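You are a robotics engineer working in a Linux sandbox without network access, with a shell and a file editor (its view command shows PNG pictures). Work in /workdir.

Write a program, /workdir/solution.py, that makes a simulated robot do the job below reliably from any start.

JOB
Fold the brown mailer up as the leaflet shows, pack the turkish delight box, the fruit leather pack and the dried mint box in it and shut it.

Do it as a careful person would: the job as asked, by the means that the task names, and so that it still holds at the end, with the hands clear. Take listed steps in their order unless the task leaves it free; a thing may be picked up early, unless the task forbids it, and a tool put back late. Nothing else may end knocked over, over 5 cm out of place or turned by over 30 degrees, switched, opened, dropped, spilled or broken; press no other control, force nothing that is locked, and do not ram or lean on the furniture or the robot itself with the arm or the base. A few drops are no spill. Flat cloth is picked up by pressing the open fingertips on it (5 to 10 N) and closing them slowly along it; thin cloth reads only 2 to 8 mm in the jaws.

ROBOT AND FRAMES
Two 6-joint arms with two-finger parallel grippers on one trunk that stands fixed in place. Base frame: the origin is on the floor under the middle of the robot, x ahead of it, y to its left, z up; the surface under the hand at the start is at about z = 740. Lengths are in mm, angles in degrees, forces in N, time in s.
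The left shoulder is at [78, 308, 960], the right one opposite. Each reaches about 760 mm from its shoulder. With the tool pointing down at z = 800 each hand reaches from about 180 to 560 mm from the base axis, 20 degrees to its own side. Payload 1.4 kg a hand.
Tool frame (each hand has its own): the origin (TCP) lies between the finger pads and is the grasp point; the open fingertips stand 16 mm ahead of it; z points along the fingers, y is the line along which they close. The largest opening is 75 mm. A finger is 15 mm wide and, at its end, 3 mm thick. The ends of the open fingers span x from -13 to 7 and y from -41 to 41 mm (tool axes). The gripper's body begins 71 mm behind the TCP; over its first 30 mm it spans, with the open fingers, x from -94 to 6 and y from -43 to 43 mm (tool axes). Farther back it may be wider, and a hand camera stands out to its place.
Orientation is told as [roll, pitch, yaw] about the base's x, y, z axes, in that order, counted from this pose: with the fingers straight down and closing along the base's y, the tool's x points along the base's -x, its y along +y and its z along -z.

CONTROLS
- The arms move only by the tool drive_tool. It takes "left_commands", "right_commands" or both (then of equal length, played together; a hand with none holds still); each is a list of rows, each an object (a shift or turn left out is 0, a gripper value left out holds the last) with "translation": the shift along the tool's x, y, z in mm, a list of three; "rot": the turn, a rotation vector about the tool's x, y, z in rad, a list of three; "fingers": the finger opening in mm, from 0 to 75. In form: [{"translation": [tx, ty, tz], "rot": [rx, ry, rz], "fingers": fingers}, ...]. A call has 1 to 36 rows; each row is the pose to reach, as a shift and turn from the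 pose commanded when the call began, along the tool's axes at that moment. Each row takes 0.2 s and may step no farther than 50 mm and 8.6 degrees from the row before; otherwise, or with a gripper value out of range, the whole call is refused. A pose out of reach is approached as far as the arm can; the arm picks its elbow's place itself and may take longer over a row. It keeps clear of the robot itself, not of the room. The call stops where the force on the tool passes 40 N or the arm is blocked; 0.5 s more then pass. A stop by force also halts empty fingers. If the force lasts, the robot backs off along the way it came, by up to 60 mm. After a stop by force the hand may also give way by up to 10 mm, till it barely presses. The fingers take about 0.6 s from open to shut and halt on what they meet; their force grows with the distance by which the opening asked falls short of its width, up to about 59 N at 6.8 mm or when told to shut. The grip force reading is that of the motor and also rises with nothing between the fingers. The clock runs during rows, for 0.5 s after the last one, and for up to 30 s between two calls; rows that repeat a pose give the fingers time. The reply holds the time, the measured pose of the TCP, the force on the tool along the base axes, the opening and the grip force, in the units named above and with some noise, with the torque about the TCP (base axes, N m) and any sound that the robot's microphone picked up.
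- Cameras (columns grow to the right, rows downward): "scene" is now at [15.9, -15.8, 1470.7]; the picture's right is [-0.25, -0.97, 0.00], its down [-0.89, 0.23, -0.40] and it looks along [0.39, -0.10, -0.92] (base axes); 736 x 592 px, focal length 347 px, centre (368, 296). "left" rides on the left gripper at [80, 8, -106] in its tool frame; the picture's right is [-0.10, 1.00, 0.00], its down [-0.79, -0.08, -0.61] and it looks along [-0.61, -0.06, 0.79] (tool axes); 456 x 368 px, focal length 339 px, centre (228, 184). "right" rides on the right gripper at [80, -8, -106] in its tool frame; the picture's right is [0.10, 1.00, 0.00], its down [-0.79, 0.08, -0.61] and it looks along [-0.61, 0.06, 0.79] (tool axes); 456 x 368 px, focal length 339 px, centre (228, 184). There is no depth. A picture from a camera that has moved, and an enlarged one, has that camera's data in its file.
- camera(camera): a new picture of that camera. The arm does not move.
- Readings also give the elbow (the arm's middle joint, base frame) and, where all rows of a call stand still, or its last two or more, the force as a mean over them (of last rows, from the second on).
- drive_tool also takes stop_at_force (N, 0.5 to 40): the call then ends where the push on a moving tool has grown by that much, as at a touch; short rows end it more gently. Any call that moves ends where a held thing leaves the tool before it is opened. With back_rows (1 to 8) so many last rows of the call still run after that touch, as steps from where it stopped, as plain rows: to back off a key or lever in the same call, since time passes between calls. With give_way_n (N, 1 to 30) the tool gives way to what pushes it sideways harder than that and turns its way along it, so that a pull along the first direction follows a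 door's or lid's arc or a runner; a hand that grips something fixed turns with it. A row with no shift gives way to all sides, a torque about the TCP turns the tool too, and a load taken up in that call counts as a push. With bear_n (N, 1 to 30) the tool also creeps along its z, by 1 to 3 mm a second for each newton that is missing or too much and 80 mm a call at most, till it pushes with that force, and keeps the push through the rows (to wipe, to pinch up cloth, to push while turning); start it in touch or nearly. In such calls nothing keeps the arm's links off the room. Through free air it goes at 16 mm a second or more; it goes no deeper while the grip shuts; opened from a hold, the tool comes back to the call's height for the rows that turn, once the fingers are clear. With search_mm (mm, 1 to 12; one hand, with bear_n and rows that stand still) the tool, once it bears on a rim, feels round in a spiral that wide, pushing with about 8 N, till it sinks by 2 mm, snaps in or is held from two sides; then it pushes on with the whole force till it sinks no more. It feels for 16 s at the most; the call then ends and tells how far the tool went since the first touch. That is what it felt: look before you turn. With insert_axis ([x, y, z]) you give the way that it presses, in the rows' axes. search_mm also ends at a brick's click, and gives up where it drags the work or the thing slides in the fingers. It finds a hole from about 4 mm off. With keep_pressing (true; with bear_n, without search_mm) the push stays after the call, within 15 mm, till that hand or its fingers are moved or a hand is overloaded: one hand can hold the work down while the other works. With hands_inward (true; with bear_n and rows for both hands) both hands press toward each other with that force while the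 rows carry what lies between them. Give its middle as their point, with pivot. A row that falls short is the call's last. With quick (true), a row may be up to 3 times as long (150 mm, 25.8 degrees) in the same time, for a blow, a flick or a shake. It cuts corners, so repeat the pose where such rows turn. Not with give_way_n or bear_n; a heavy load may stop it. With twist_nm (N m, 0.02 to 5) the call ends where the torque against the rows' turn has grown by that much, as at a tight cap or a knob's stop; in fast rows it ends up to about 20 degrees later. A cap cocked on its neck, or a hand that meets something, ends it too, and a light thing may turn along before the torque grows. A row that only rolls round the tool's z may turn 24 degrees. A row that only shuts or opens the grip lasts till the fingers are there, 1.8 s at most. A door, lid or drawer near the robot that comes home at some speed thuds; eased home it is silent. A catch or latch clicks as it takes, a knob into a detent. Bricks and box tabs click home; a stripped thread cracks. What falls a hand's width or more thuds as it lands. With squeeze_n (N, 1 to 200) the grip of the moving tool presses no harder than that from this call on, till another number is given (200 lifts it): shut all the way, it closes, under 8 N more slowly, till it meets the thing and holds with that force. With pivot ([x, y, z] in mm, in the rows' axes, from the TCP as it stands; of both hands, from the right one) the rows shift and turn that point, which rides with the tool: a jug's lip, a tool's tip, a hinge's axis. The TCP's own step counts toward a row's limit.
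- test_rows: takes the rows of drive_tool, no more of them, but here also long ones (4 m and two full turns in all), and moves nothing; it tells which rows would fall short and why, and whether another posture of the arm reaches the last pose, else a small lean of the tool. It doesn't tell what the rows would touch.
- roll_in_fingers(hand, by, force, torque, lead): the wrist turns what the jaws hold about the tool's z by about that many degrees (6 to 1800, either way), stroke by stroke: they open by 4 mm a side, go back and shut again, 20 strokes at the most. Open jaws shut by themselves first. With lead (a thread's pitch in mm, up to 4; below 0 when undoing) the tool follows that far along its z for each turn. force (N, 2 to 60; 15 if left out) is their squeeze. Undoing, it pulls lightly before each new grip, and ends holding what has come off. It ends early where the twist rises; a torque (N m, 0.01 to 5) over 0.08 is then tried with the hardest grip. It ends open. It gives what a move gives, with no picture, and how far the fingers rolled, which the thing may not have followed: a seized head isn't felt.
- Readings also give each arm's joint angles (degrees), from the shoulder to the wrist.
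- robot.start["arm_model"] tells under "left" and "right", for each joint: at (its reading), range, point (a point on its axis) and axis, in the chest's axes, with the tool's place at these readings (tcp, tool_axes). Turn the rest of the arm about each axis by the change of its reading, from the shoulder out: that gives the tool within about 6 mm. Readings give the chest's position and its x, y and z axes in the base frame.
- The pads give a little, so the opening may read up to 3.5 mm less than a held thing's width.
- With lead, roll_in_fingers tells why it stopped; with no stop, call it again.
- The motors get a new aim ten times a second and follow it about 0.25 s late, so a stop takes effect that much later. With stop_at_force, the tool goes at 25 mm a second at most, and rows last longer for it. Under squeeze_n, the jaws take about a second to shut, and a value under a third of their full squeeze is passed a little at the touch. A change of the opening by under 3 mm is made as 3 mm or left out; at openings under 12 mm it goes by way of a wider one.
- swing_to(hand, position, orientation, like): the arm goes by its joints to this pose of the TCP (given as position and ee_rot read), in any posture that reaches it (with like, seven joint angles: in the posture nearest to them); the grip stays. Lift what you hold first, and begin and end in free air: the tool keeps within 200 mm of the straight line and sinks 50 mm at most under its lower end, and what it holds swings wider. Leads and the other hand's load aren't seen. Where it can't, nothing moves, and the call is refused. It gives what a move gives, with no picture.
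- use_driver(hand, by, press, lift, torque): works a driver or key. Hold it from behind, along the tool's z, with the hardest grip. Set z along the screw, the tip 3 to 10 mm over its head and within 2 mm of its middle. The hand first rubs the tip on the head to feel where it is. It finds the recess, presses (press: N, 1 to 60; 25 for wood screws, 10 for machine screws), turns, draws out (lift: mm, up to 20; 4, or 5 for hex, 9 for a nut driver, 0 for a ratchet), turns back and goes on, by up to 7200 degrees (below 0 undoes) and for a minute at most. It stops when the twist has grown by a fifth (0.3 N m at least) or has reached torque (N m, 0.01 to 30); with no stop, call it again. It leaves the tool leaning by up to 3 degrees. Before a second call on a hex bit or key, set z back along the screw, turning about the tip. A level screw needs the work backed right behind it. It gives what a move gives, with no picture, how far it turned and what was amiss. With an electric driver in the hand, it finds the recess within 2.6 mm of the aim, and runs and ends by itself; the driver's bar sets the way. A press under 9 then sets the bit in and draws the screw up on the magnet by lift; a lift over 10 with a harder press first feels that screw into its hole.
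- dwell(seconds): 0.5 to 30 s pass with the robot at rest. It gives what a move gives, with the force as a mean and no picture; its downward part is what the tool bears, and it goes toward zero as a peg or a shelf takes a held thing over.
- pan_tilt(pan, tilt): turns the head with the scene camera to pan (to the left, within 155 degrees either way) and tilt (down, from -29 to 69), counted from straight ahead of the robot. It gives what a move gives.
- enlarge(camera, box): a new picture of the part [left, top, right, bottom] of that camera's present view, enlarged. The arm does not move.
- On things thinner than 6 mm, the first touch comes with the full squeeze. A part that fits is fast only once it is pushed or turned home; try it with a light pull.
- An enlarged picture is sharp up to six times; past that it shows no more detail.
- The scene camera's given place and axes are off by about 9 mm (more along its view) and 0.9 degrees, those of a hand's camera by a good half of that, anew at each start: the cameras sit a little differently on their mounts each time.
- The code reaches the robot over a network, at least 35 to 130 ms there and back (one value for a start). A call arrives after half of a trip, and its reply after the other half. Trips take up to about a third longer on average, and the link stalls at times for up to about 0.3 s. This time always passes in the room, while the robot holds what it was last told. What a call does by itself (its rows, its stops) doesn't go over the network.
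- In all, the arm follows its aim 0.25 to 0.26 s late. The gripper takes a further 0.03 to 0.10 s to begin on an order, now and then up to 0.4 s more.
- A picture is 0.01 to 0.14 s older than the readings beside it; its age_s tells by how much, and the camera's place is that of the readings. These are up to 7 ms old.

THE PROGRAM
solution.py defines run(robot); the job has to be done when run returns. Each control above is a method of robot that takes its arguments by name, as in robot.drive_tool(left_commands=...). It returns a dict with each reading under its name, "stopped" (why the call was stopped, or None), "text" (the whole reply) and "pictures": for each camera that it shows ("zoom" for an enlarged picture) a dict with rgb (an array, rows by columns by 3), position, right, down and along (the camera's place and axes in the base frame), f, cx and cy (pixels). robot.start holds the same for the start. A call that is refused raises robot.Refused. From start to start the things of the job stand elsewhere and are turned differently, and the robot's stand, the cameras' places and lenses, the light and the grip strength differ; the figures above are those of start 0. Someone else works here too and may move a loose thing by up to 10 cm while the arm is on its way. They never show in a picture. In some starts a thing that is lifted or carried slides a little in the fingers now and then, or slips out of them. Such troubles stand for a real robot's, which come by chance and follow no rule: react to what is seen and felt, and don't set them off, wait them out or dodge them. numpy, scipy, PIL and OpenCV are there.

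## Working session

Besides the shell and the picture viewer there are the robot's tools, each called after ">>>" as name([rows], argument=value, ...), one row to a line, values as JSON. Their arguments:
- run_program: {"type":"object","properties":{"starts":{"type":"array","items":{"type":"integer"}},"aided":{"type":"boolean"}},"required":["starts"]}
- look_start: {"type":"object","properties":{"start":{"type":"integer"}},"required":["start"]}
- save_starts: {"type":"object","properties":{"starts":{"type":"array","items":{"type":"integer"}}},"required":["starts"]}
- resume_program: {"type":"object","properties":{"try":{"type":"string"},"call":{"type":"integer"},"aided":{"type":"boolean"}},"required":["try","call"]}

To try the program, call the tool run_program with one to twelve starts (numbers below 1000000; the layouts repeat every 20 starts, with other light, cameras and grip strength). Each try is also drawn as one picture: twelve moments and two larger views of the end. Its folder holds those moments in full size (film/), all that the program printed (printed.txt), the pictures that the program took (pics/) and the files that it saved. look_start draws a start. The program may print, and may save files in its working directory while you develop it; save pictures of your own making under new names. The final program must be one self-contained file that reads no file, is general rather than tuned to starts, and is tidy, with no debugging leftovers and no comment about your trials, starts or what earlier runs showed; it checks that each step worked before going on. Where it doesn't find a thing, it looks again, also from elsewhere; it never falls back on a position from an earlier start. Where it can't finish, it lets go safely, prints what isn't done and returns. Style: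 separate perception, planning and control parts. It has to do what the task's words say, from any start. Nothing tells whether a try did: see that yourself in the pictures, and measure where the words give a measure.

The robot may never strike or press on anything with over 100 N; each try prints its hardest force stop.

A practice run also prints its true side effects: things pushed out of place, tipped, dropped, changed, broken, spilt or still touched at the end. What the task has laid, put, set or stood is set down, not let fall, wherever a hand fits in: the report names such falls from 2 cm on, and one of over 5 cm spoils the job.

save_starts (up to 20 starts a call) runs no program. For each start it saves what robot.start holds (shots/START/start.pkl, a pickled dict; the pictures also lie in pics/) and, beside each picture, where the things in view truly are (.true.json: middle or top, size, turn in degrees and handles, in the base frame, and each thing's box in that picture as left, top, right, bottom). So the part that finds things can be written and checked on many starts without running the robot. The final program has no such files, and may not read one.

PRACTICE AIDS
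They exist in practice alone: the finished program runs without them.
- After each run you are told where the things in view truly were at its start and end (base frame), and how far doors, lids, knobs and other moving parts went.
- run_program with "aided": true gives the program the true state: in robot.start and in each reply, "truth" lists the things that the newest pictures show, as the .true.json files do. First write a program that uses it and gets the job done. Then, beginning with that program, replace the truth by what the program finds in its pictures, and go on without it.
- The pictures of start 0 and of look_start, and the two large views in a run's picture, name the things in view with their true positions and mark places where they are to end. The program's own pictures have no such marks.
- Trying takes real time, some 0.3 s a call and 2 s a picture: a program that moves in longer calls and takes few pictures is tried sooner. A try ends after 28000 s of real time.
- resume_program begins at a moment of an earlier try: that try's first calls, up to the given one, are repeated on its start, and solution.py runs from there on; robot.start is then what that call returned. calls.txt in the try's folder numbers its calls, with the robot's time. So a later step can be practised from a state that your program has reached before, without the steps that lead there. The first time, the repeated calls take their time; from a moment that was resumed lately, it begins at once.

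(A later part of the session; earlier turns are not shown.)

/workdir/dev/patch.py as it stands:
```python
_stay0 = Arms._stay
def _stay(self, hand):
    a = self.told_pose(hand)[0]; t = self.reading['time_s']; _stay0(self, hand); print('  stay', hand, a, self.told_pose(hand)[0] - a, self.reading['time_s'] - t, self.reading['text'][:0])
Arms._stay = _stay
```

```bash
cd /workdir; cat src/a_geometry.py src/b_mailer.py src/c_control.py
```

```text
"""Folds the brown mailer up, packs the three things in it and shuts it.

The parts, in order: geometry, the mailer, control, perception, planning, the job.
Lengths are in mm, angles in degrees, forces in N. "Tip" is the point between the ends of the fingers.
"""
import copy
import itertools
import re
from collections import namedtuple

import cv2
import numpy as np
from scipy.ndimage import gaussian_filter1d
from scipy.optimize import least_squares
from scipy.spatial.transform import Rotation

HANDS = ('left', 'right')
SIDE = {'left': -1, 'right': 1}
OTHER = {'left': 'right', 'right': 'left'}
UP = np.array([0., 0., 1.])
TABLE = 740.


class Failure(Exception):
    """A step that could not be done."""


# ================================================================== geometry

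def vec(*a):
    return np.array(a, float)


def unit(a):
    a = np.asarray(a, float)
    return a / np.linalg.norm(a)


def sin(deg):
    return np.sin(np.radians(deg))


def cos(deg):
    return np.cos(np.radians(deg))


def cross(a, b):
    return vec(a[1] * b[2] - a[2] * b[1], a[2] * b[0] - a[0] * b[2], a[0] * b[1] - a[1] * b[0])


def spin(degrees):
    """The rotation matrix of a rotation vector."""
    return cv2.Rodrigues(np.radians(np.asarray(degrees, float)))[0]


def spin_of(rot):
    return Rotation.from_matrix(rot).as_rotvec(degrees=True)


def turn(axis, deg):
    return spin(unit(axis) * deg)


def wrapped(deg, period=360):
    return (deg + period / 2) % period - period / 2


def tool_axes(along, camera_side):
    """Tool orientation from the way the fingers point and the side that its camera is on."""
    z = unit(along)
    x = unit(np.asarray(camera_side, float) - np.dot(camera_side, z) * z)
    return np.column_stack([x, cross(z, x), z])


def inside(outline, points):
    """How far points lie inside a convex outline."""
    along = np.roll(outline, -1, 0)[:, :2] - outline[:, :2]
    normal = np.column_stack([-along[:, 1], along[:, 0]]) / np.linalg.norm(along, axis=1)[:, None]
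    normal *= np.sign(normal[0] @ (outline.mean(0) - outline[0])[:2])
    return (points[..., :2] @ normal.T - (outline[:, :2] * normal).sum(1)).min(-1)


Way = namedtuple('Way', 'tip rot grip force point', defaults=(None, None, (0, 0, 0), (0, 0, 0)))
Way.__doc__ = 'A pose of the tip, the opening, and the force that a point of the tool (counted from the tip) shall exert.'


# ================================================================ the mailer

CARD = 3.
Panel = namedtuple('Panel', 'parent hinge out outline')


def _panels():
    """The blank laid flat: u to the right, v toward the lid. Each panel turns up about its hinge."""
    def mirrored(half):
        return half + [(-u, v) for u, v in half[::-1]]
    table = {
        'base': (None, (0, 0), (0, 0), mirrored([(93.4, -56.5), (93.4, 56.5)])),
        'front wall': ('base', (0, -56.5), (0, -1), mirrored([(90, -56.5), (90, -121.5)])),
        'back wall': ('base', (0, 56.5), (0, 1), mirrored([(90, 56.5), (90, 121.5)])),
        'lid': ('back wall', (0, 121.5), (0, 1), mirrored([(81.7, 121.5), (81.7, 231.8)])),
        'tuck flap': ('lid', (0, 231.8), (0, 1), mirrored([(77.2, 231.8), (77.2, 271), (71.5, 285), (57, 291)]))}
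    ear = [(90, 120), (118, 117.6), (142.2, 103.8), (142.2, 63.5), (138.4, 59.6), (90, 59.5)]
    wing = [(81.7, 124.4), (90, 125.6), (99.6, 129.7), (110, 136.8), (118.7, 145.6), (127.5, 156.8), (137, 170.3),
            (137, 205), (81.7, 224.4)]
    for hand, s in SIDE.items():
        for name, parent, hinge, outline in (
                (' front ear', 'front wall', 90, [(u, -v) for u, v in ear]),
                (' back ear', 'back wall', 90, ear),
                (' lid wing', 'lid', 81.7, wing),
                (' outer wall', 'base', 93.4, [(93.4, -58), (158.3, -58), (158.3, 58), (93.4, 58)]),
                (' wall top', hand + ' outer wall', 158.3, [(158.3, -56), (165.2, -56), (165.2, 56), (158.3, 56)]),
                (' inner wall', hand + ' wall top', 165.2, [(165.2, -54), (227.5, -50.7), (227.5, 50.7), (165.2, 54)])):
            table[hand + name] = (parent, (s * hinge, 0), (s, 0), [(s * u, v) for u, v in outline])
    return {name: Panel(parent, vec(*hinge, 0), vec(*out, 0), np.array([(u, v, 0) for u, v in outline], float))
            for name, (parent, hinge, out, outline) in table.items()}


PANELS = _panels()


def side_angles(hand, outer, top, inner):
    return {hand + ' outer wall': outer, hand + ' wall top': top, hand + ' inner wall': inner}


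def sprung_back(angle):
    """Where a crease comes to rest after it was held at this angle for some seconds."""
    return .635 * (angle - 12)


class Mailer:
    """Where the middle of the base lies, how it is turned, and how far each crease is bent."""

    def __init__(self, x, y, yaw, angles=None, lift=0.):
        self.origin, self.yaw, self.angles = vec(x, y, TABLE + lift), yaw, dict(angles or {})
        self.axes = turn(UP, yaw)
        self._places = {'base': (self.axes, self.origin + CARD / 2 * UP)}

    @property
    def pose(self):
        return vec(*self.origin[:2], self.yaw)

    def angle(self, name):
        return self.angles.get(name, 0.)

    def bent(self, angles):
        return Mailer(*self.pose, {**self.angles, **angles}, self.origin[2] - TABLE)

    def put(self, pose, lift=0.):
        return Mailer(*pose, self.angles, lift)

    def towards(self, other, count):
        """States that lead evenly from this one to another."""
        return [Mailer(*(self.pose + t * (other.pose - self.pose)),
                       {name: self.angle(name) + t * (other.angle(name) - self.angle(name)) for name in PANELS})
                for t in np.arange(1, count + 1) / count]

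    def distance(self, other):
        """How far the corners of the base lie from those of another state."""
        return np.linalg.norm(self.origin - other.origin) + 110 * np.radians(abs(wrapped(self.yaw - other.yaw)))

    def place(self, name):
        """Rotation and shift that take a flat panel, with z counted from its middle layer, to its present place."""
        if name not in self._places:
            panel = PANELS[name]
            rot, shift = self.place(panel.parent)
            fold = turn(cross(panel.out, UP), self.angle(name))
            self._places[name] = rot @ fold, shift + rot @ (panel.hinge - fold @ panel.hinge)
        return self._places[name]

    def on(self, name, points):
        rot, shift = self.place(name)
        return np.asarray(points, float) @ rot.T + shift

    def at(self, u, v, z):
        return self.origin + self.axes @ vec(u, v, z)

    def local(self, points):
        return (np.asarray(points) - self.origin) @ self.axes

    def tool(self, along, camera_side):
        return self.axes @ tool_axes(along, camera_side)

    def way(self, place, rot=None, grip=None, force=(0, 0, 0), point=(0, 0, 0)):
        return Way(self.at(*place), rot, grip, self.axes @ vec(*force), point)


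# =================================================================== control

UPPER_ARM, FOREARM, WRIST_LINK, ELBOW_BEND = 264., 252.2, 74., 13.76
TIP = vec(0, 0, 16)                                    # from the TCP, in tool axes
WRIST = vec(-44.1, 0, -182.3)                          # from the tip, as are the next two
PALM = vec(6, 0, -87)
HULL = np.array([(x, y, z) for x, z in ((-94, -87), (-94, -110), (6, -87)) for y in (-43, 43)]
                + [(98, 0, -118), (-75, 0, -210), (-10, 0, -210), (0, 0, 0)], float)
POINTING_DOWN = np.diag([-1., 1., -1.])
JOINT_RANGE = np.array([[-148, 173], [-88, 118], [24, 175], [-88, 88], [2, 178], [-118, 118]], float)
JOINT_STIFFNESS = vec(80, 80, 80, 11, 11, 11)          # N m / rad
JOINT_FRICTION = vec(.3, .65, .45, .4, .4, .1)         # degrees by which a motor trails its command
JOINT_PLAY = vec(.16, 0, 0, .06, .03, 0)               # degrees by which a link trails its motor
LONGEST_LEAD = 80                                      # mm that the command may run ahead of the tool


class Linkage:
    """The geometry of one arm. Its errors are those of the six joints' zeros and of the shoulder's place."""

    def __init__(self, hand, errors=np.zeros(9)):
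        self.hand, self.zero = hand, errors[:6]
        self.shoulder = vec(60, -300 * SIDE[hand], 960) + errors[6:9]

    def inverse(self, tip, rot):
        """The motor angles for a pose, or None out of reach."""
        s, z = SIDE[self.hand], rot[:, 2]
        wrist = tip + rot @ WRIST - self.shoulder
        swing = np.degrees(np.arctan2(wrist[1], wrist[0]))
        out, across = vec(cos(swing), sin(swing), 0), vec(-sin(swing), cos(swing), 0)
        link = unit(z - (z @ across) * across)
        joint = wrist - WRIST_LINK * link
        r, h = joint @ out - 20, joint[2]
        d = np.hypot(r, h)
        if not UPPER_ARM - FOREARM < d < UPPER_ARM + FOREARM:
            return None
        lift = 90 - np.degrees(np.arctan2(h, r) + np.arccos((UPPER_ARM ** 2 + d * d - FOREARM ** 2) / (2 * UPPER_ARM * d)))
        elbow = 180 + ELBOW_BEND - np.degrees(np.arccos((UPPER_ARM ** 2 + FOREARM ** 2 - d * d) / (2 * UPPER_ARM * FOREARM)))
        pitch = 180 - np.degrees(np.arctan2(link @ out, -link[2])) - lift - elbow
        yaw = 90 - s * np.degrees(np.arctan2(z @ across, z @ link))
        x = cross(across, link)
        roll = s * np.degrees(np.arctan2(rot[:, 0] @ cross(z, x), rot[:, 0] @ x))
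        return vec(s * swing, lift, elbow, pitch, yaw, roll) - self.zero

    def forward(self, angles, point=(0, 0, 0)):
        """The tip, the tool's orientation, and the Jacobian (m / rad) of a point of the tool."""
        s, q = SIDE[self.hand], angles + self.zero
        out, across = vec(cos(s * q[0]), sin(s * q[0]), 0), vec(-sin(s * q[0]), cos(s * q[0]), 0)

        def link(deg):
            return sin(deg) * out + cos(deg) * UP
        lift = self.shoulder + 20 * out
        elbow = lift + UPPER_ARM * link(q[1])
        pitch = elbow + FOREARM * link(q[1] + q[2] - ELBOW_BEND)
        last = link(q[1] + q[2] + q[3])
        wrist = pitch + WRIST_LINK * last
        z = cos(s * (90 - q[4])) * last + sin(s * (90 - q[4])) * across
        unrolled = cross(across, last)
        x = cos(s * q[5]) * unrolled + sin(s * q[5]) * cross(z, unrolled)
        rot = np.column_stack([x, cross(z, x), z])
        tip = wrist - rot @ WRIST
        axes = (self.shoulder, s * UP), (lift, across), (elbow, across), (pitch, across), (wrist, s * unrolled), (wrist, s * z)
        return tip, rot, np.column_stack([cross(axis, tip + rot @ point - on) / 1000 for on, axis in axes])

    def margin(self, tip, rot):
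        """How far the joints stay from their limits."""
        q = self.inverse(tip, rot)
        return -90. if q is None else min((q - JOINT_RANGE[:, 0]).min(), (JOINT_RANGE[:, 1] - q).min())

    def solve(self, way):
        """The motor angles for a way, with the tool leaned outward or inward as little as is needed to get there."""
        across = cross(way.tip - self.shoulder, UP)
        for lean in sorted(np.arange(-30, 60, .5), key=abs):
            rot = turn(across, lean) @ way.rot
            if self.margin(way.tip, rot) >= 3:
                return self.inverse(way.tip, rot)
        raise Failure('%s is out of reach of the %s hand' % (np.round(way.tip), self.hand))


class Arms:
    """Moves the tips along paths, aiming off by what friction, sag and the wanted force bend the soft joints."""

    def __init__(self, robot):
        self.robot, self.reading, self.sounds = robot, robot.start, ''
        self.nominal = {hand: Linkage(hand) for hand in HANDS}
        self.linkage = dict(self.nominal)
        self.trim = {hand: np.zeros(6) for hand in HANDS}
        self.drift = {hand: np.zeros(6) for hand in HANDS}
        self.command = {hand: self.told_pose(hand) for hand in HANDS}
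        self.goal = {hand: Way(*self.pose(hand), self.width(hand), np.zeros(3), np.zeros(3)) for hand in HANDS}

    def told_pose(self, hand):
        rot = Rotation.from_euler('xyz', self.reading[hand + '_ee_rot'], degrees=True).as_matrix() @ POINTING_DOWN
        return np.array(self.reading[hand + '_position']) + rot @ TIP, rot

    def motors(self, hand):
        angles = self.nominal[hand].inverse(*self.told_pose(hand))
        return np.delete(self.reading[hand + '_joint angles'], 2) if angles is None else angles

    def joints(self, hand):
        return self.motors(hand) - JOINT_PLAY * self.drift[hand] / JOINT_FRICTION

    def pose(self, hand):
        return self.linkage[hand].forward(self.joints(hand))[:2]

    def width(self, hand):
        return float(np.clip(self.reading[hand + '_gripper_width'], 0, 75))

    def recalibrate(self, hand, errors):
        angles = self.linkage[hand].solve(self.goal[hand])
        self.linkage[hand] = Linkage(hand, errors)
        tip, rot, _ = self.linkage[hand].forward(angles)
        self.goal[hand] = self.goal[hand]._replace(tip=tip, rot=rot)

    def settle(self, hand):
        """In free air: from now on aim off by as much as the hand has come to rest off its goal."""
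        self.trim[hand] = np.clip(self.trim[hand] + self.linkage[hand].solve(self.goal[hand]) - self.joints(hand), -3, 3)

    def wait(self, seconds):
        self._take(self.robot.dwell(seconds=seconds))

    def swing(self, hand, *ways, start=None):
        """A path through these ways along which the joints turn evenly and the hand does not dip."""
        def lowest(tip, rot):
            return (tip + HULL @ rot.T)[:, 2].min()
        path, a, linkage = [], start or self.goal[hand], self.linkage[hand]
        for b in ways:
            q0, q1 = linkage.solve(a), linkage.solve(b)
            floor = min(lowest(a.tip, a.rot), lowest(b.tip, b.rot))
            count = int(np.abs(q1 - q0).max() / 10) + 1
            for t in np.arange(1, count) / count:
                tip, rot, _ = linkage.forward(q0 + t * (q1 - q0))
                path.append(Way(tip + max(0, floor - lowest(tip, rot)) * UP, rot, b.grip))
            path.append(b)
            a = b
        return path

    def move(self, paths, step=35, rest=0, **options):
        """Play {hand: [Way, ...]} at up to step mm a row, then rest for so many rows."""
        steps = {hand: self._steps(hand, path, step) for hand, path in paths.items()}
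        count = max(len(s) for s in steps.values()) + rest
        steps = {hand: s + s[-1:] * (count - len(s)) for hand, s in steps.items()}
        self.sounds = ''
        for _ in range(6):
            steps, why = self._play(steps, options)
            if not steps:
                return
            if 'left the tool' not in why and 'out of reach' not in why:
                break
            options = {}
        for hand in HANDS:
            self.goal[hand] = Way(*self.pose(hand), self.goal[hand].grip, np.zeros(3), np.zeros(3))
        raise Failure(why)

    def _steps(self, hand, path, step):
        steps, a = [], self.goal[hand]
        for b in path:
            b = Way(vec(*b.tip), a.rot if b.rot is None else b.rot, a.grip if b.grip is None else b.grip, vec(*b.force), vec(*b.point))
            twist = spin_of(a.rot.T @ b.rot)
            count = int(np.ceil(max(1, np.linalg.norm(b.tip - a.tip) / step, np.linalg.norm(b.force - a.force) / (1 + step / 6),
                                    np.linalg.norm(twist) / min(7, 2 + step / 3), abs(b.grip - a.grip) / 25)))
            for t in np.arange(1, count + 1) / count:
                steps.append(Way(a.tip + t * (b.tip - a.tip), a.rot @ spin(t * twist), a.grip + t * (b.grip - a.grip),
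                                 a.force + t * (b.force - a.force), a.point + t * (b.point - a.point)))
            a = b
        return steps

    def _aims(self, hand, steps):
        """For each row: the pose to command, the way that it serves, and the allowance for friction."""
        linkage = self.linkage[hand]
        aims, drift, before, (tip0, rot0) = [], self.drift[hand], linkage.solve(self.goal[hand]), self.command[hand]
        for way in steps:
            q = linkage.solve(way)
            drift = np.clip(drift + 3 * (q - before), -JOINT_FRICTION, JOINT_FRICTION)
            before = q
            jacobian = linkage.forward(q, way.point)[2]
            bend = jacobian.T @ way.force / JOINT_STIFFNESS
            bend = np.degrees(bend) * min(1, LONGEST_LEAD / (1000 * np.linalg.norm(jacobian @ bend) + 1e-6))
            q = q + drift * (1 + JOINT_PLAY / JOINT_FRICTION) + self.trim[hand] + bend
            tip, rot, _ = self.nominal[hand].forward(np.clip(q, JOINT_RANGE[:, 0] - [0, 0, 6, 0, 0, 0], JOINT_RANGE[:, 1]))
            twist = spin_of(rot0.T @ rot)
            count = int(np.ceil(max(1, np.linalg.norm(tip - tip0) / 46, np.linalg.norm(twist) / 8.3)))
            aims += [(tip0 + t * (tip - tip0), rot0 @ spin(t * twist), way, drift) for t in np.arange(1, count + 1) / count]
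            tip0, rot0 = tip, rot
        return aims

    def _play(self, steps, options):
        """Drive through the steps. After a stop, return those that are left, for both hands."""
        aims = {hand: self._aims(hand, s) for hand, s in steps.items()}
        count = max(len(a) for a in aims.values())
        aims = {hand: a + a[-1:] * (count - len(a)) for hand, a in aims.items()}
        for first in range(0, count, 36):
            rows = {}
            for hand, a in aims.items():
                tip0, rot0 = self.command[hand]
                rows[hand + '_commands'] = [
                    {'translation': (rot0.T @ (tip - rot @ TIP - tip0) + TIP).tolist(),
                     'rot': np.radians(spin_of(rot0.T @ rot)).tolist(), 'fingers': float(np.clip(way.grip, 0, 75))}
                    for tip, rot, way, _ in a[first:first + 36]]
            self._take(self.robot.drive_tool(**rows, **options))
            short = re.findall(r'((left|right) hand out of reach.*)', self.reading['text'])
            why = self.reading['stopped'] or ' '.join(line for line, _ in short)
            last = min([count - first, 36] + [int(row) for row in re.findall(r'row (\d+)', why)]) + first - 1
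            for hand, a in aims.items():
                tip, rot, self.goal[hand], self.drift[hand] = a[last]
                self.command[hand] = tip, rot
            if self.reading['stopped']:
                self.command = {hand: self.told_pose(hand) for hand in HANDS}
            else:
                for _, hand in short:
                    self._stay(hand)
            if why:
                rest = slice(min(last + 1, count - 1), None)
                return {hand: [a[2] for a in aims[hand][rest]] if hand in aims else [self.goal[hand]] for hand in HANDS}, why
        return None, None

    def _stay(self, hand):
        """Make the measured pose the commanded one, when that is no longer known."""
        self.command[hand] = self.told_pose(hand)
        try:
            self._take(self.robot.swing_to(hand=hand, position=list(self.reading[hand + '_position']),
                                           orientation=list(self.reading[hand + '_ee_rot']), like=list(self.reading[hand + '_joint angles'])))
        except self.robot.Refused:
            pass

    def _take(self, reading):
        self.reading = reading
        self.sounds += ' '.join(re.findall('heard:.*', reading['text']))
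```

```bash
cd /workdir; rm dev/patch.py; cat dev/overlay.py; cat dev/load.py; cat tmp/dp.py
```

```text
# ---------------------------------------------------------------- development overlay
import pickle, zlib, base64, sys, time, traceback
np.set_printoptions(precision=1, suppress=True, linewidth=200)
_print = print
def print(*a, **k):
    with open('log.txt', 'a') as f: _print(*a, file=f)
    if not AWAY or str(a[0]).startswith(('FAILED', 'REACHED', 'Could', 'The ', 'Not')): _print(*a)
def _enc(o):
    if isinstance(o, View): return ('View', dict(place=o.place, axes=o.axes, f=o.f, centre=o.centre, light=np.zeros(o.light.shape, np.uint8)))
    if isinstance(o, Mailer): return ('Mailer', (*o.pose, o.angles, o.origin[2] - TABLE))
    if isinstance(o, Proxy): return ('robot', None)
    if isinstance(o, tuple) and hasattr(o, '_fields'): return ('nt', type(o).__name__, [_enc(x) for x in o])
    if isinstance(o, (Job, Arms, Eyes, Table, Linkage)): return ('obj', type(o).__name__, {k: _enc(v) for k, v in vars(o).items() if k != 'reading' and not (isinstance(o, Eyes) and k == 'arms')})
    if isinstance(o, dict): return ('dict', {k: _enc(v) for k, v in o.items()})
    if isinstance(o, (list, tuple)): return (type(o).__name__, [_enc(x) for x in o])
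    return ('raw', o)
def _dec(e, robot):
    k = e[0]
    if k == 'View': v = View.__new__(View); vars(v).update(e[1]); return v
    if k == 'Mailer': return Mailer(*e[1])
    if k == 'robot': return robot
    if k == 'nt':
        o = globals()[e[1]](*[_dec(x, robot) for x in e[2]])
        return [i for i in ITEMS if i.name == o.name][0] if e[1] == 'Item' else o
    if k == 'obj': c = globals()[e[1]]; o = c.__new__(c); vars(o).update({n: _dec(v, robot) for n, v in e[2].items()}); return o
    if k == 'dict': return {n: _dec(v, robot) for n, v in e[1].items()}
    if k in ('list', 'tuple'): return {'list': list, 'tuple': tuple}[k](_dec(x, robot) for x in e[1])
    return e[1]
class Proxy:
    def __init__(s, robot):
        s._r, s.start, s.Refused, s.n, s.T, s.new, s.pic, s.frame, s.time, s.npic = robot, robot.start, robot.Refused, 0, {}, {}, None, None, robot.start['time_s'], 0
        s.note(robot.start)
    def note(s, r):
        s.time = r.get('time_s', s.time)
        if r.get('pictures'):
            s.new = {t['name']: t for t in r.get('truth', [])}; s.T.update(s.new)
    def __getattr__(s, name):
        def call(**k):
            s.n += 1; r = getattr(s._r, name)(**k); s.note(r)
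            if name in ('camera', 'enlarge'): s.pic = list(r['pictures'].values())[0]
            if r.get('stopped'): print('   STOP', s.n, _where(), r['stopped'][:110])
            for h in re.findall('(?:left|right) hand out of reach.*', r.get('text', '')): print('   SHORT', s.n, _where(), h[:5], h[58:150])
            for h in re.findall('heard:.*', r.get('text', '')): print('   ', s.n, h[:60])
            return r
        return call
    def true_box(s):
        m = s.T['brown mailer']; p = vec(*m['centre'][:2], m['yaw'])
        if s.frame is not None:
            a, b = s.frame; d = b[2] - a[2]; p = vec(*(b[:2] + turn(UP, d)[:2, :2] @ (p[:2] - a[:2])), p[2] + d)
        return Mailer(*p, {n[13:]: t['now'] for n, t in s.T.items() if 'now' in t and n.startswith('brown mailer ')})
def _where():
    f, st = sys._getframe(1), []
    while f and f.f_code.co_name not in ('attempt', 'run'):
        if f.f_code.co_name not in ('call', '_play', 'move', '_mailer', 'look', '<dictcomp>', 'peek'): st.append(f'{f.f_code.co_name}:{f.f_lineno}')
        f = f.f_back
    return '<'.join(st[:3])
def _short(n): return {'front wall': 'F', 'back wall': 'B', 'lid': 'lid', 'tuck flap': 'tuck'}.get(n) or ''.join(w[0] for w in n.split())
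def _record(eyes, box, panels, tag):
    R = eyes.robot; p = R.pic; R.npic += 1
    pickle.dump(dict(pic={**p, 'rgb': cv2.imencode('.png', np.asarray(p['rgb'], np.uint8))[1]}, turn=eyes.head_turn, shift=eyes.head_shift, box=_enc(box), panels=panels, tag=tag,
                     truth=_enc(R.true_box()) if R.T else None, fresh=[n[13:] for n in R.new], tilt=R.T and R.T['brown mailer']['tilt'], goals=_enc({h: (*eyes.arms.pose(h), eyes.arms.width(h)) for h in HANDS}),
                     linkage=_enc(eyes.arms.linkage)), open(f'look{R.n:04d}.pkl', 'wb'))
_mailer0, _level0 = Eyes.mailer, Eyes.level_head
def _mailer(self, box, panels):
    R = self.robot; t0 = time.process_time(); found = None
    if TRUST == 'truth' and R.T:
        self.close_up(box.at(0, 10, 90) if box.angle('back wall') > 45 else box.at(0, 70, 0), 250 if box.angle('back wall') > 45 else 300)
    else:
        try: found = _mailer0(self, box, panels)
        except Failure:
            if not R.T or TRUST == 'vision': _record(self, box, panels, _where()); raise
    _record(self, box, panels, _where())
    if not R.T:
        print(f'  [{R.n}]', _where(), found.pose, *[f'{_short(n)}={found.angle(n):.0f}' for n in panels]); return found
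    T = R.true_box(); stale = [n for n in PANELS if 'brown mailer ' + n not in R.new]
    T = T.bent({n: (found or box).angle(n) for n in stale}); A = {n: T.angle(n) for n in panels}
    if 'lid' in A and 'back wall' not in A: A['lid'] += T.angle('back wall') - box.angle('back wall')
    true = box.put(T.pose).bent(A); note = ''
    if found is not None:
        e = found.pose - true.pose; ea = {n: found.angle(n) - true.angle(n) for n in panels}
        bad = found.distance(true) > 6 or any(abs(v) > 8 for v in ea.values())
        note = f"{'BAD' if bad else 'err'} {e} " + ' '.join(f'{_short(n)}{v:+.0f}' for n, v in ea.items())
        if bad and TRUST == 'check': found = None
    elif TRUST != 'truth': note = 'UNSEEN'
    print(f'  [{R.n}]', _where(), T.pose, f"t{R.T['brown mailer']['tilt']}", *[f'{_short(n)}={T.angle(n):.0f}' + '?' * (n in stale) for n in PANELS if n in panels or abs(T.angle(n) - box.angle(n)) > 7], note)
    return found or true
def _level(self, box):
    R = self.robot; box = _level0(self, box)
    if R.T:
        m = R.T['brown mailer']; R.frame = vec(*m['centre'][:2], m['yaw']), box.pose; print('  head', self.head_turn, self.head_shift, 'frame', box.pose - R.frame[0], box.pose)
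    return box
Eyes.mailer, Eyes.level_head = _mailer, _level
def peek(job, tag='', *panels, hand=None):
    R = job.eyes.robot; box = job.box
    job.eyes.close_up(box.at(0, 10, 70), 200); T = R.true_box()
    print(f'   ({R.n})', tag, T.pose - box.pose, f"t{R.T['brown mailer']['tilt']}", *[f'{_short(n)}={T.angle(n):.0f}' for n in panels],
          *[f"{h[0]}{T.local(job.arms.pose(h)[0])} e{T.axes.T @ (job.arms.pose(h)[0] - job.arms.goal[h].tip)} w{job.arms.width(h):.1f} f{T.axes.T @ job.arms.reading[h + '_force']}" for h in ([hand] if hand else [])])
def run(robot):
    R = Proxy(robot)
    if STATE:
        e, R.n, R.frame, T = pickle.loads(zlib.decompress(base64.b64decode(STATE))); R.T = {**T, **R.T}
        job = _dec(e, R); job.eyes.arms = job.arms; job.arms.reading = robot.start; job.eyes.robot = R
    else: job = Job(R)
    steps = job.steps()
    try:
        for i in range(FIRST, LAST + 1):
            print(f'{i} {steps[i][0]} t={R.time:.0f}')
            if RETRY: ok = job.attempt(*steps[i])
            else:
                try: steps[i][1](*steps[i][2:]); ok = True
                except Failure as f: print('FAILED', f, _where(), [f'{x.name}:{x.lineno}' for x in traceback.extract_tb(f.__traceback__)[1:4]]); ok = False
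            if not ok: break
            job.arms.wait(.5)
            open(f'state{i + 1}_{R.n}.txt', 'wb').write(base64.b64encode(zlib.compress(pickle.dumps((_enc(job), R.n, R.frame, R.T)))))
            if i == 0:
                pickle.dump((job.table._inside, job.table._free, job.box.pose, job.items), open('table.pkl', 'wb')); print('  places', *[p.pose for p in job.places if isinstance(p, Mailer)], *job.items.values())
            if i == 3:
                for h in HANDS: print('  ', h, len(job.eyes.sightings[h]), job.arms.linkage[h].zero, job.arms.linkage[h].shoulder - job.arms.nominal[h].shoulder, job.eyes.mount_turn[h])
        else: print('REACHED', LAST, f't={R.time:.0f}')
        if job.box is not None and LAST > 0: job.eyes.close_up(job.box.at(0, 10, 60), 220)
    finally:
        pass
import glob,pickle,json,sys,time
for _f in sorted(glob.glob('/workdir/src/*.py')): exec(compile(open(_f).read(),_f,'exec'))
np.set_printoptions(precision=1, suppress=True, linewidth=200)
def tile(ims,cols,size=None,name='/workdir/tmp/a.png'):
    size=size or ims[0].shape[1::-1]
    ims=[cv2.resize(np.ascontiguousarray(i).astype(np.uint8),size,interpolation=cv2.INTER_AREA) for i in ims]; ims+=[ims[0]*0]*(-len(ims)%cols)
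    cv2.imwrite(name,np.vstack([np.hstack(ims[i:i+cols]) for i in range(0,len(ims),cols)])[:,:,::-1])
def draw(view,box):
    im=view.rgb.astype(np.uint8).copy(); im[view.clear==0]//=2; o=Outline(view,box)
    for p,t,g in zip(o.pixels(view,box),o.on_table,o.groove): cv2.circle(im,(int(p[0]*8),int(p[1]*8)),10,(0,0,255) if g else (255,0,0) if t else (0,255,0),-1,cv2.LINE_AA,3)
    return im
def shot(k):
    return pickle.load(open(f'/workdir/shots/{k}/start.pkl','rb')),{t['name']:t for t in json.load(open(f'/workdir/shots/{k}/pics/000_scene.true.json'))['things']}
exec(open('/workdir/dev/load.py').read())
NOM={h:Linkage(h) for h in HANDS}
for run,poses,goal in (('094_start2',[(329.9,-124.3,-108.2)],(362,-80,-90)),('094_start0',[(320.9,-249.2,-83.7),(343.9,-4.5,-91.7),(355.5,47.4,-91.7)],(362,80,-90)),('094_start14',[(281,-55,-118),(324,92,-111),(367,135,-109)],(362,150,-90)),('094_start19',[(284,-75,-86),(338,96,-87)],(362,150,-90))):
    t=Table.__new__(Table); t._inside,t._free,_,_=pickle.load(open(f'runs/{run}/table.pkl','rb'))
    for p in poses: print(run,p,drag_points(NOM,t,Mailer(*p),Mailer(*goal)))
```

```bash
cd /workdir; cat src/d_perception.py
```

```text
# ================================================================ perception

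Item = namedtuple('Item', 'name size tint')             # the tint is counted from that of the table
ITEMS = (Item('turkish delight box', vec(100, 52, 22), vec(.28, -.26)),
         Item('fruit leather pack', vec(85, 48, 18), vec(.38, .58)),
         Item('dried mint box', vec(70, 45, 18), vec(-.35, .15)))
CELL = 4.
GRID = np.stack(np.meshgrid(np.arange(60, 900, CELL), np.arange(-660, 660, CELL), indexing='ij'), -1)
FINGER_END = vec(4.8, 0, -.3)                           # what a hand camera sees of the fingers, from the tip
FINGER_SPAN = 78.


def block(item, pose, floor=TABLE):
    """The corners of an item that lies at (x, y, yaw)."""
    corners = np.array([(x, y, z) for z in (0, 1) for x, y in ((-.5, -.5), (.5, -.5), (.5, .5), (-.5, .5))]) * item.size
    return corners @ turn(UP, pose[2]).T + (*pose[:2], floor)


def cells(points):
    """Columns and rows in a map of the table."""
    return ((np.asarray(points)[..., :2] - GRID[0, 0]) / CELL)[..., ::-1]


def covered(outlines):
    """A map of the table in which these convex outlines are filled."""
    area = np.zeros(GRID.shape[:2], np.uint8)
    for outline in outlines:
        cv2.fillConvexPoly(area, cv2.convexHull(np.round(cells(outline)).astype(np.int32)), 1)
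    return area > 0


def distance_to(area):
    """For each cell of a map, how far it lies from the area."""
    return cv2.distanceTransform((~area).astype(np.uint8), cv2.DIST_L2, 5) * CELL


def sample(image, pixels):
    pixels = np.asarray(pixels, np.float32)
    flat = pixels.reshape(-1, pixels.shape[-2], 2)
    found = cv2.remap(image, flat, None, cv2.INTER_LINEAR, borderMode=cv2.BORDER_REPLICATE)
    return found.reshape(pixels.shape[:-1] + image.shape[2:])


class View:
    """A picture and the camera that took it."""

    def __init__(self, picture):
        self.rgb = np.asarray(picture['rgb'], np.float32)
        self.place = np.array(picture['position'], float)
        self.axes = Rotation.from_matrix(np.column_stack([picture[k] for k in ('right', 'down', 'along')])).as_matrix()
        self.f, self.centre = picture['f'], vec(picture['cx'], picture['cy']) - .5
        self.light = np.log(self.rgb.mean(2) + 12)
        smooth = np.log(cv2.GaussianBlur(self.rgb, (0, 0), 1.5) + 3)
        warmth, greenness = smooth[..., 0] - smooth[..., 2], smooth[..., 1] - (smooth[..., 0] + smooth[..., 2]) / 2
        tan = (warmth > .25) & (np.abs(greenness - .05) < .08) & (self.light > 4.5)
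        if not tan.any():
            tan[:] = True
        dark = self.light < np.median(self.light[tan]) - .8
        grey = warmth < np.percentile(warmth[tan], 30) + np.where(dark, .15, -.22)
        tint = -np.diff(np.log(cv2.GaussianBlur(self.rgb, (0, 0), .8) + 8), axis=2)
        self.tint = tint - np.median(tint[tan & (self.light >= np.median(self.light[tan]))], 0)
        self.robot = cv2.morphologyEx(grey.astype(np.uint8), cv2.MORPH_OPEN, np.ones((5, 5)))
        self.clear = cv2.distanceTransform(np.pad(1 - self.robot, 1), cv2.DIST_L2, 3)[1:-1, 1:-1]

    def moved(self, rot, shift, pivot=np.zeros(3)):
        """The same picture from a camera that is turned about a pivot and then shifted."""
        view = copy.copy(self)
        view.place, view.axes = rot @ (self.place - pivot) + pivot + shift, rot @ self.axes
        return view

    def project(self, points):
        local = (np.asarray(points) - self.place) @ self.axes
        return self.centre + self.f * local[..., :2] / np.maximum(local[..., 2:], 1)

    def ray(self, pixels):
        flat = (np.asarray(pixels, float) - self.centre) / self.f
        return np.concatenate([flat, np.ones_like(flat[..., :1])], -1) @ self.axes.T

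    def at_height(self, pixels, z):
        ray = self.ray(pixels)
        return self.place + ray * ((z - self.place[2]) / np.minimum(ray[..., 2:], -1e-3))

    def from_above(self, image):
        """An image of this view's size, laid out as a map of the table."""
        return sample(image, self.project(np.dstack([GRID, np.full(GRID.shape[:2], TABLE)])))


def find_item(view, item, floor=TABLE):
    """The (x, y, yaw) of an item, from the patch of its colour; None if it is not in view."""
    strength = view.tint @ item.tint / (item.tint @ item.tint)
    stray = np.abs(view.tint @ (item.tint[::-1] * [1, -1])) / (item.tint @ item.tint)
    sure, likely = (cv2.morphologyEx(((strength > .5) & (stray < limit) & (view.light > 3.5)).astype(np.uint8), cv2.MORPH_CLOSE, np.ones((5, 5)))
                    for limit in (.15 + .2 * strength, .3 + .5 * strength))
    _, labels, stats, _ = cv2.connectedComponentsWithStats(cv2.morphologyEx(sure, cv2.MORPH_OPEN, np.ones((3, 3))))
    evidence = np.where(likely, 1., np.where(view.robot, 0., -1.))
    sums = np.pad(evidence.cumsum(1), ((0, 0), (1, 0)))

    def overlap(pose):
        """Coloured less other pixels within the item's silhouette, and the size of that."""
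        hull = cv2.convexHull(view.project(block(item, pose, floor)).astype(np.float32))[:, 0]
        rows = np.arange(max(0, np.ceil(hull[:, 1].min())), min(len(sums) - 1, hull[:, 1].max())).astype(int)
        a, b = hull, np.roll(hull, -1, 0)
        share = (rows[:, None] - a[:, 1]) / (b[:, 1] - a[:, 1] + 1e-6)
        cuts = np.where((share >= -1e-3) & (share <= 1.001), a[:, 0] + share * (b[:, 0] - a[:, 0]), np.nan)
        ends = np.clip(np.column_stack([np.nanmin(cuts, 1), np.nanmax(cuts, 1)]) + .5, 0, sums.shape[1] - 1.001)
        whole, part = ends.astype(int), ends % 1
        totals = sums[rows[:, None], whole] * (1 - part) + sums[rows[:, None], whole + 1] * part
        return (totals[:, 1] - totals[:, 0]).sum(), cv2.contourArea(hull)
    best, found = .3, None
    for label in 1 + np.flatnonzero(stats[1:, cv2.CC_STAT_AREA] > 60):
        patch = view.at_height(np.argwhere(labels == label)[:, ::-1], floor + .7 * item.size[2])[:, :2]
        middle, extent, _ = cv2.minAreaRect(patch.astype(np.float32))
        if not 20 < max(extent) < 1.6 * item.size[0] or not 100 < middle[0] < 850 or abs(middle[1]) > 650:
            continue
        pose = max((vec(*middle, yaw) for yaw in range(0, 180, 15)), key=lambda p: overlap(p)[0])
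        for stride in (8, 8, 4, 4, 2, 2, 1, 1):
            pose = max((pose + stride * vec(*d) for d in itertools.product((0, -1, 1), repeat=3)), key=lambda p: overlap(p)[0])
        score, area = overlap(pose)
        if score / area > best:
            best, found = score / area, pose
    return found


def _rims(spacing=5):
    """Points along the cut edges and creases of the blank: panel, place, direction, outward direction, is a crease."""
    rims = []
    for index, (name, panel) in enumerate(PANELS.items()):
        children = [p for p in PANELS.values() if p.parent == name]
        for a, b in zip(panel.outline, np.roll(panel.outline, -1, 0)):
            out = cross(unit(b - a), UP)
            out *= np.sign(out @ (a - panel.outline.mean(0)))
            count = max(1, int(np.linalg.norm(b - a) / spacing))
            for point in a + np.outer(np.arange(.5, count) / count, b - a):
                if not any(inside(child.outline, point + out) > 0 for child in children):
                    rims.append((index, point, unit(b - a), out, out @ panel.out < -.999))
    return [np.array(column) for column in zip(*rims)]


RIM_PANEL, RIM_POINT, RIM_ALONG, RIM_OUT, RIM_CREASE = _rims()


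def find_blank(view):
    """Roughly where the flat blank lies: where the picture brightens outward all along its outline."""
    light = view.from_above(cv2.GaussianBlur(view.light, (0, 0), 1.5))
    slope = np.dstack([cv2.Sobel(light, cv2.CV_32F, 0, 1), cv2.Sobel(light, cv2.CV_32F, 1, 0)]) / 8
    slope *= ((view.from_above(view.clear) > 4) / (np.linalg.norm(slope, axis=2) + .02))[..., None]
    border = np.all([inside(panel.outline, RIM_POINT + 6 * RIM_OUT) < 0 for panel in PANELS.values()], 0)
    half, best = 80, (-np.inf,)
    slope = np.pad(cv2.GaussianBlur(slope, (0, 0), 1), ((half, half), (half, half), (0, 0)))
    for yaw in np.arange(-270, 90, 2.5):
        rot = turn(UP, yaw)[:2, :2]
        pattern = np.zeros((2 * half + 1, 2 * half + 1, 2), np.float32)
        pattern[tuple(np.round(RIM_POINT[border, :2] @ rot.T / CELL).astype(int).T + half)] = RIM_OUT[border, :2] @ rot.T
        score = cv2.matchTemplate(slope, pattern, cv2.TM_CCORR)
        best = max(best, (score.max(), *GRID[np.unravel_index(score.argmax(), score.shape)], yaw))
    return Mailer(*best[1:])


class Table:
    """The even surface round the things whose outlines are known: where it ends, and where something else stands on it."""

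    def __init__(self, view, known):
        colour = view.from_above(np.log(cv2.GaussianBlur(view.rgb, (0, 0), 1.2) + 12))
        slope = np.hypot(cv2.Sobel(colour, cv2.CV_32F, 1, 0), cv2.Sobel(colour, cv2.CV_32F, 0, 1)).max(2) / 8
        things = distance_to(covered(known)) < 18
        tint = view.from_above(view.tint)
        even = (slope < .025) & (np.abs(tint).max(2) < .2) & ~things
        _, labels = cv2.connectedComponents((distance_to(~even) > 6).astype(np.uint8), connectivity=4)
        parts = [labels == n for n in np.unique(labels[distance_to(things) < 30]) if n > 0]
        parts = [(np.percentile(colour[part].mean(1), 70), part) for part in parts
                 if np.count_nonzero(part) > 300 and np.abs(np.median(tint[part], 0)).max() < .07]
        if not parts:
            raise Failure('the table is not in view')
        area = np.any([part for light, part in parts if light > max(p[0] for p in parts) - .35], 0)
        self._inside = distance_to(~covered([GRID[area]])) + 6
        other = distance_to((distance_to(area) < 10) | things) > 24
        self._free = distance_to(other & (GRID[..., 0] > 480)) - 24

    def inside(self, points):
        """How far the points lie, at the least, inside the table's edge."""
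        return sample(self._inside, cells(points).reshape(-1, 2)).min()

    def free(self, points):
        """How far the points lie, at the least, from what stands at the back."""
        return sample(self._free, cells(points).reshape(-1, 2)).min()


class Outline:
    """The edges of the mailer that a camera would see, and how well the picture bears them out."""

    def __init__(self, view, box):
        places = [box.place(name) for name in PANELS]
        rot = np.array([r for r, _ in places])[RIM_PANEL]
        middle = np.einsum('nij,nj->ni', rot, RIM_POINT) + np.array([s for _, s in places])[RIM_PANEL]
        pixels = view.project(middle)
        along = view.project(middle + np.einsum('nij,nj->ni', rot, RIM_ALONG)) - pixels
        length = np.linalg.norm(along, axis=1) + 1e-9
        normal = along[:, ::-1] * [1, -1] / length[:, None]
        across = ((view.project(middle + np.einsum('nij,nj->ni', rot, RIM_OUT)) - pixels) * normal).sum(1)
        normal *= np.where(across < 0, -1, 1)[:, None]
        face = np.sign(((view.project(middle + rot[:, :, 2]) - pixels) * normal).sum(1))
        towards = np.sign(((view.place - middle) * rot[:, :, 2]).sum(1))
        scale = view.f / np.linalg.norm(middle - view.place, axis=1)

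        def card_depth(px):
            ray, nearest = view.ray(px), np.full(len(px), np.inf)
            for (r, shift), panel in zip(places, PANELS.values()):
                start, way = (view.place - shift) @ r, ray @ r
                depth = -start[2] / np.where(np.abs(way[:, 2]) < 1e-6, 1e-6, way[:, 2])
                nearest = np.where(inside(panel.outline, start + way * depth[:, None]) > 0, np.minimum(nearest, depth), nearest)
            return nearest
        depth = (middle - view.place) @ view.axes[:, 2]
        seen = (card_depth(pixels) > depth - 6) & (length > .35 * scale) & (sample(view.clear, pixels) > 3)
        on_table = np.isinf(card_depth(pixels + normal * 4 * scale[:, None]))
        self.on_table, self.normal, self.scale, self.panel = on_table[seen], normal[seen], scale[seen], RIM_PANEL[seen]
        self.groove = RIM_CREASE[seen] & (np.abs([box.angle(name) for name in PANELS])[self.panel] < 25)
        self.points = RIM_POINT[seen] + np.outer(np.where(on_table, face, towards * RIM_CREASE)[seen] * CARD / 2, UP)

    def pixels(self, view, box):
        places = [box.place(name) for name in PANELS]
        rot, shift = (np.array(part)[self.panel] for part in zip(*places))
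        return view.project(np.einsum('nij,nj->ni', rot, self.points) + shift)

    def strength(self, view, pixels, blur):
        """From 0 to 1 for each edge point, for any number of proposed places of them."""
        light = cv2.GaussianBlur(view.light, (0, 0), blur)
        slope = np.dstack([cv2.Sobel(light, cv2.CV_32F, 1, 0), cv2.Sobel(light, cv2.CV_32F, 0, 1)]) * (blur / 8)
        slope[view.clear < 2 * blur] = 0
        slope = sample(slope, pixels)
        across = (slope * self.normal).sum(-1)
        along = np.abs((slope * self.normal[:, ::-1] * [1, -1]).sum(-1))
        step = np.maximum(np.where(self.on_table, across, np.abs(across)) - along, 0)
        aside = self.normal * (2 * blur + 3 * self.scale[:, None])
        groove = np.minimum(sample(light, pixels + aside), sample(light, pixels - aside)) - sample(light, pixels)
        step = np.where(self.groove, np.maximum(groove, 0) * (slope != 0).any(-1) * .7, step)
        return step / (step + .03)

    def offsets(self, view, pixels, reach):
        """How far along its normal each edge is found in the picture, and how clearly."""
        steps = np.arange(-reach - 8, reach + 8.1, .5)
        tangent = self.normal[:, ::-1] * [1, -1] * self.scale[:, None]
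        line = pixels[:, None] + steps[:, None] * self.normal[:, None]
        profile = np.mean([sample(view.light, line + t * tangent[:, None]) for t in (-2, -1, 0, 1, 2)], 0)
        width = 3.5 * np.median(self.scale)
        step = gaussian_filter1d(profile, 2, order=1) * 4
        groove = gaussian_filter1d(profile, max(2., width), order=2) * width ** 2 * 3
        dark = gaussian_filter1d(profile, 2.5, order=2) * 9
        response = np.where(self.groove[:, None], groove, np.where(self.on_table[:, None], step, np.maximum(np.abs(step), dark)))
        response = np.where((np.abs(steps) <= reach) & (sample(view.clear, line) > 4), response, 0)
        best = (response * (1 - .5 * (steps / reach) ** 2)).argmax(1)
        peak = np.maximum(response[np.arange(len(best)), best], 0)
        return steps[best], peak / (peak + .05) * (np.abs(steps[best]) < reach - .4)


def agreement(view, box):
    """How clearly the picture shows the edges that this state would have, from 0 to about .6."""
    outline = Outline(view, box)
    if np.count_nonzero(~outline.groove) < 25:
        return 0.
    return outline.strength(view, outline.pixels(view, box), 1.2)[~outline.groove].mean()


def linearised(scene, x, which):
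    """The outline for these parameters, its pixels, and their change with each of the named parameters."""
    view, box = scene(x)
    outline = Outline(view, box)
    pixels = outline.pixels(view, box)
    return view, outline, pixels, np.array([(outline.pixels(*scene(x + .1 * np.eye(len(x))[i])) - pixels) / .1 for i in which])


def search(scene, x, spans, blur):
    """The best parameters on a grid round x; scene(x) gives a view and a mailer."""
    which = np.flatnonzero(spans)
    view, outline, pixels, change = linearised(scene, x, which)
    if len(pixels) < 20:
        return x
    speeds = np.sqrt((change ** 2).sum(2).mean(1))
    axes = [np.linspace(-s, s, 2 * int(s * v / (1.3 * blur)) + 3) for s, v in zip(np.asarray(spans)[which], speeds)]
    grid = np.stack(np.meshgrid(*axes), -1).reshape(-1, len(which))
    scores = np.concatenate([outline.strength(view, pixels + np.tensordot(part, change, 1), blur).mean(1)
                             for part in np.array_split(grid, len(grid) // 8000 + 1)])
    best = x.copy()
    best[which] += grid[scores.argmax()]
    return best


def polish(scene, x, prior, spread, reaches=(9, 6, 4, 3)):
    """Least squares on the edges found near the outline, held to the prior by its spread. Also gives the covariance."""
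    x, firmness = x.copy(), np.diag(np.asarray(spread, float) ** -2)
    information = firmness
    for reach in reaches:
        view, outline, pixels, change = linearised(scene, x, range(len(x)))
        if len(pixels) < 10:
            break
        offset, weight = outline.offsets(view, pixels, reach)
        jacobian, move = (change * outline.normal).sum(2).T, np.zeros(len(x))
        for _ in range(5):
            w = weight ** 2 / (1 + ((offset - jacobian @ move) / (reach / 4)) ** 2) ** 2 / 4
            information = jacobian.T @ (w[:, None] * jacobian) + firmness
            move = np.linalg.solve(information, jacobian.T @ (w * offset) + firmness @ (prior - x))
        x += move
    return x, np.linalg.inv(information)


def fingertips(bright):
    """The pixels of both finger ends, in a hand camera's picture in which all but the open fingers is bright."""
    ends = []
    for left, right in ((60, 228), (228, 396)):
        part = cv2.resize(cv2.GaussianBlur(bright[90:240, left:right], (0, 0), .7), None, fx=4, fy=4, interpolation=cv2.INTER_CUBIC)
        dark = part < (np.percentile(part, 4) + np.percentile(part, 50)) / 2
        _, labels, stats, _ = cv2.connectedComponentsWithStats(dark.astype(np.uint8))
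        rows, columns = np.nonzero(labels == 1 + stats[1:, cv2.CC_STAT_AREA].argmax())
        top = rows.min() + np.argmax(np.bincount(rows - rows.min()) >= 18)
        ends.append(((columns[(rows >= top) & (rows < top + 8)].mean() - 1.5) / 4 + left, (top - 2) / 4 + 90))
    return np.array(ends)


def locate_camera(view, box, span):
    """Where a camera truly is, from its picture of the flat blank: the view, and the covariance of its turn and shift."""
    def scene(x):
        return view.moved(spin(view.axes @ x[:3]), x[3:], view.place), box
    x = search(scene, np.zeros(6), (1.4 * span, 1.4 * span, span, 0, 0, 0), 3)
    x, covariance = polish(scene, x, np.zeros(6), (4, 4, 4, 20, 20, 20), (14, 10, 7, 5, 4, 3))
    return scene(x)[0], covariance


def follow(view, box, panels, span):
    """The state of the mailer near the expected one. The named panels may be bent otherwise by so many degrees."""
    names = [name for name in PANELS if name in panels]

    def scene(x):
        return view, box.put(x[:3]).bent(dict(zip(names, x[3:])))
    prior = vec(*box.pose, *[box.angle(name) for name in names])
    x = search(scene, prior, (span, span, span / 3.5, *np.zeros(len(names))), 3 if span < 40 else 5)
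    for i, name in enumerate(names, 3):
        states = [x + change * np.eye(len(x))[i] for change in np.arange(-panels[name], panels[name] + 1, 3)]
        x = max(states, key=lambda state: support(*scene(state)) - abs(state[i] - prior[i]) / panels[name])
    return scene(polish(scene, x, prior, (span, span, span / 3, *[panels[name] / 2 for name in names]))[0])[1]


def support(view, box):
    """How many more of this state's edge points the picture shows than chance would give."""
    outline = Outline(view, box)
    return (outline.strength(view, outline.pixels(view, box), 1.6) - .2).sum() if len(outline.points) else 0.


class Eyes:
    """The three cameras, put right by what they show of the flat blank and of the fingers."""

    def __init__(self, robot, arms):
        self.robot, self.arms = robot, arms
        self.head_turn, self.head_shift = np.zeros(3), np.zeros(3)
        self.mount_turn = {hand: np.zeros(3) for hand in HANDS}
        self.backdrop = {hand: 0. for hand in HANDS}
        self.sightings = {hand: [] for hand in HANDS}
        self.head, self.mount = None, {}
        for hand in HANDS:
            if hand in robot.start['pictures'] and arms.width(hand) > 72:
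                self._note_fingers(hand, View(robot.start['pictures'][hand]))

    def turn_head(self, pan, tilt=66):
        self.robot.pan_tilt(pan=pan, tilt=tilt)
        self.head = self._from_head(self.robot.camera(camera='scene')['pictures']['scene'])
        return self.head

    def _from_head(self, picture):
        view = View(picture)
        return view.moved(spin(self.head_turn), self.head_shift, view.place)

    def close_up(self, middle, reach):
        """An enlarged picture of what lies within reach of a place."""
        half = reach * self.head.f / np.linalg.norm(middle - self.head.place) * vec(1, .8)
        size = vec(*self.head.light.shape[::-1])
        centre = np.clip(self.head.project(middle), half, size - half)
        box = np.round([*(centre - half), *(centre + half)]).astype(int).tolist()
        return self._from_head(self.robot.enlarge(camera='scene', box=box)['pictures']['zoom'])

    def blank(self):
        """Find the flat blank anywhere on the table."""
        for pan, tilt in ((0, 66), (-30, 62), (30, 62), (0, 50)):
            box = find_blank(self.turn_head(pan, tilt))
            view = self.close_up(box.at(0, 85, 0), 330)
            box = follow(view, box, {}, 12)
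            if agreement(view, box) > .22:
                break
        else:
            raise Failure('the flat mailer is not in view')
        if tilt != 66:
            self.turn_head(0)
        return box

    def level_head(self, box):
        """Correct the head camera's tilt and height by the flat blank, whose size is known."""
        view = self.close_up(box.at(0, 85, 0), 300)

        def scene(x):
            return view.moved(spin((x[3], x[4], 0)), x[5] * UP, view.place), box.put(x[:3])
        prior = vec(*box.pose, 0, 0, 0)
        x = polish(scene, search(scene, prior, (15, 15, 4, 0, 0, 0), 3), prior, (50, 50, 10, .9, .9, 12), (12, 9, 6, 4, 3, 3))[0]
        if agreement(*scene(x)) < .25:
            raise Failure('the flat mailer is not seen clearly')
        self.head_turn, self.head_shift = self.head_turn + (x[3], x[4], 0), self.head_shift + x[5] * UP
        self.head = self.head.moved(spin((x[3], x[4], 0)), x[5] * UP, self.head.place)
        return scene(x)[1]

    def mailer(self, box, panels):
        """The mailer as it is now, given how it is expected."""
        standing = box.angle('back wall') > 45
        for span in (20, 110):
            view = self.close_up(box.at(0, 10, 90) if standing else box.at(0, 70, 0), (230 if standing else 280) + span)
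            found = follow(view, box, panels, span)
            if agreement(view, found) > .22:
                return found
        raise Failure('the mailer is not seen clearly')

    def item(self, item):
        """Find an item on the table with the head camera."""
        for pan, tilt in ((0, 66), (35, 60), (-35, 60), (0, 45)):
            pose = find_item(self.turn_head(pan, tilt), item)
            if pose is not None:
                break
        if tilt != 66:
            self.turn_head(0)
        if pose is None:
            raise Failure('the %s is not in view' % item.name)
        return pose

    def _note_fingers(self, hand, view):
        """Learn from the open fingers in a hand camera's picture how the camera sits on the hand."""
        self.backdrop[hand] = np.maximum(self.backdrop[hand], view.rgb[..., 0] - .5 * view.rgb[..., 2])
        tip, rot = self.arms.told_pose(hand)
        view = view.moved(rot.T, -tip, tip)
        rays = view.ray(fingertips(self.backdrop[hand]))
        depths = np.linalg.lstsq(np.column_stack([-rays[0], rays[1]]), vec(0, FINGER_SPAN, 0), rcond=None)[0]
        off = FINGER_END - view.place - depths @ rays / 2
        self.mount[hand] = view.place - FINGER_END + (off if np.linalg.norm(off) < 18 else 0), view.axes

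    def _hand_camera(self, hand, linkage, mount_turn, joints):
        tip, rot, _ = linkage.forward(joints)
        place, axes = self.mount[hand]
        return tip + rot @ (FINGER_END + spin(mount_turn) @ place), rot @ spin(mount_turn) @ axes

    def from_hand(self, hand):
        """A picture from a hand whose fingers are wide open."""
        view = View(self.robot.camera(camera=hand)['pictures'][hand])
        self._note_fingers(hand, view)
        view.place, view.axes = self._hand_camera(hand, self.arms.linkage[hand], self.mount_turn[hand], self.arms.joints(hand))
        return view

    def sight_blank(self, hand, box):
        """Add a sighting of the flat blank, and return the errors of the arm that explain all sightings best."""
        view, covariance = locate_camera(self.from_hand(hand), box, 8 if len(self.sightings[hand]) < 3 else 4)
        if agreement(view, box) > .26:
            weight = np.linalg.inv(np.linalg.cholesky(covariance + np.diag(np.repeat([.2, .9], 3) ** 2)))
            self.sightings[hand].append((self.arms.joints(hand), view.place, view.axes, weight))

        def misfit(x):
            parts, linkage = [x / np.repeat([3, 14, .4], [6, 3, 3]) / 2], Linkage(hand, x[:9])
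            for joints, place, axes, weight in self.sightings[hand]:
                model_place, model_axes = self._hand_camera(hand, linkage, x[9:], joints)
                parts.append(weight @ np.r_[spin_of(axes.T @ model_axes), model_place - place] / 2)
            return np.concatenate(parts)
        x = least_squares(misfit, np.zeros(12), loss='soft_l1').x
        self.mount_turn[hand] = x[9:]
        return x[:9]
```

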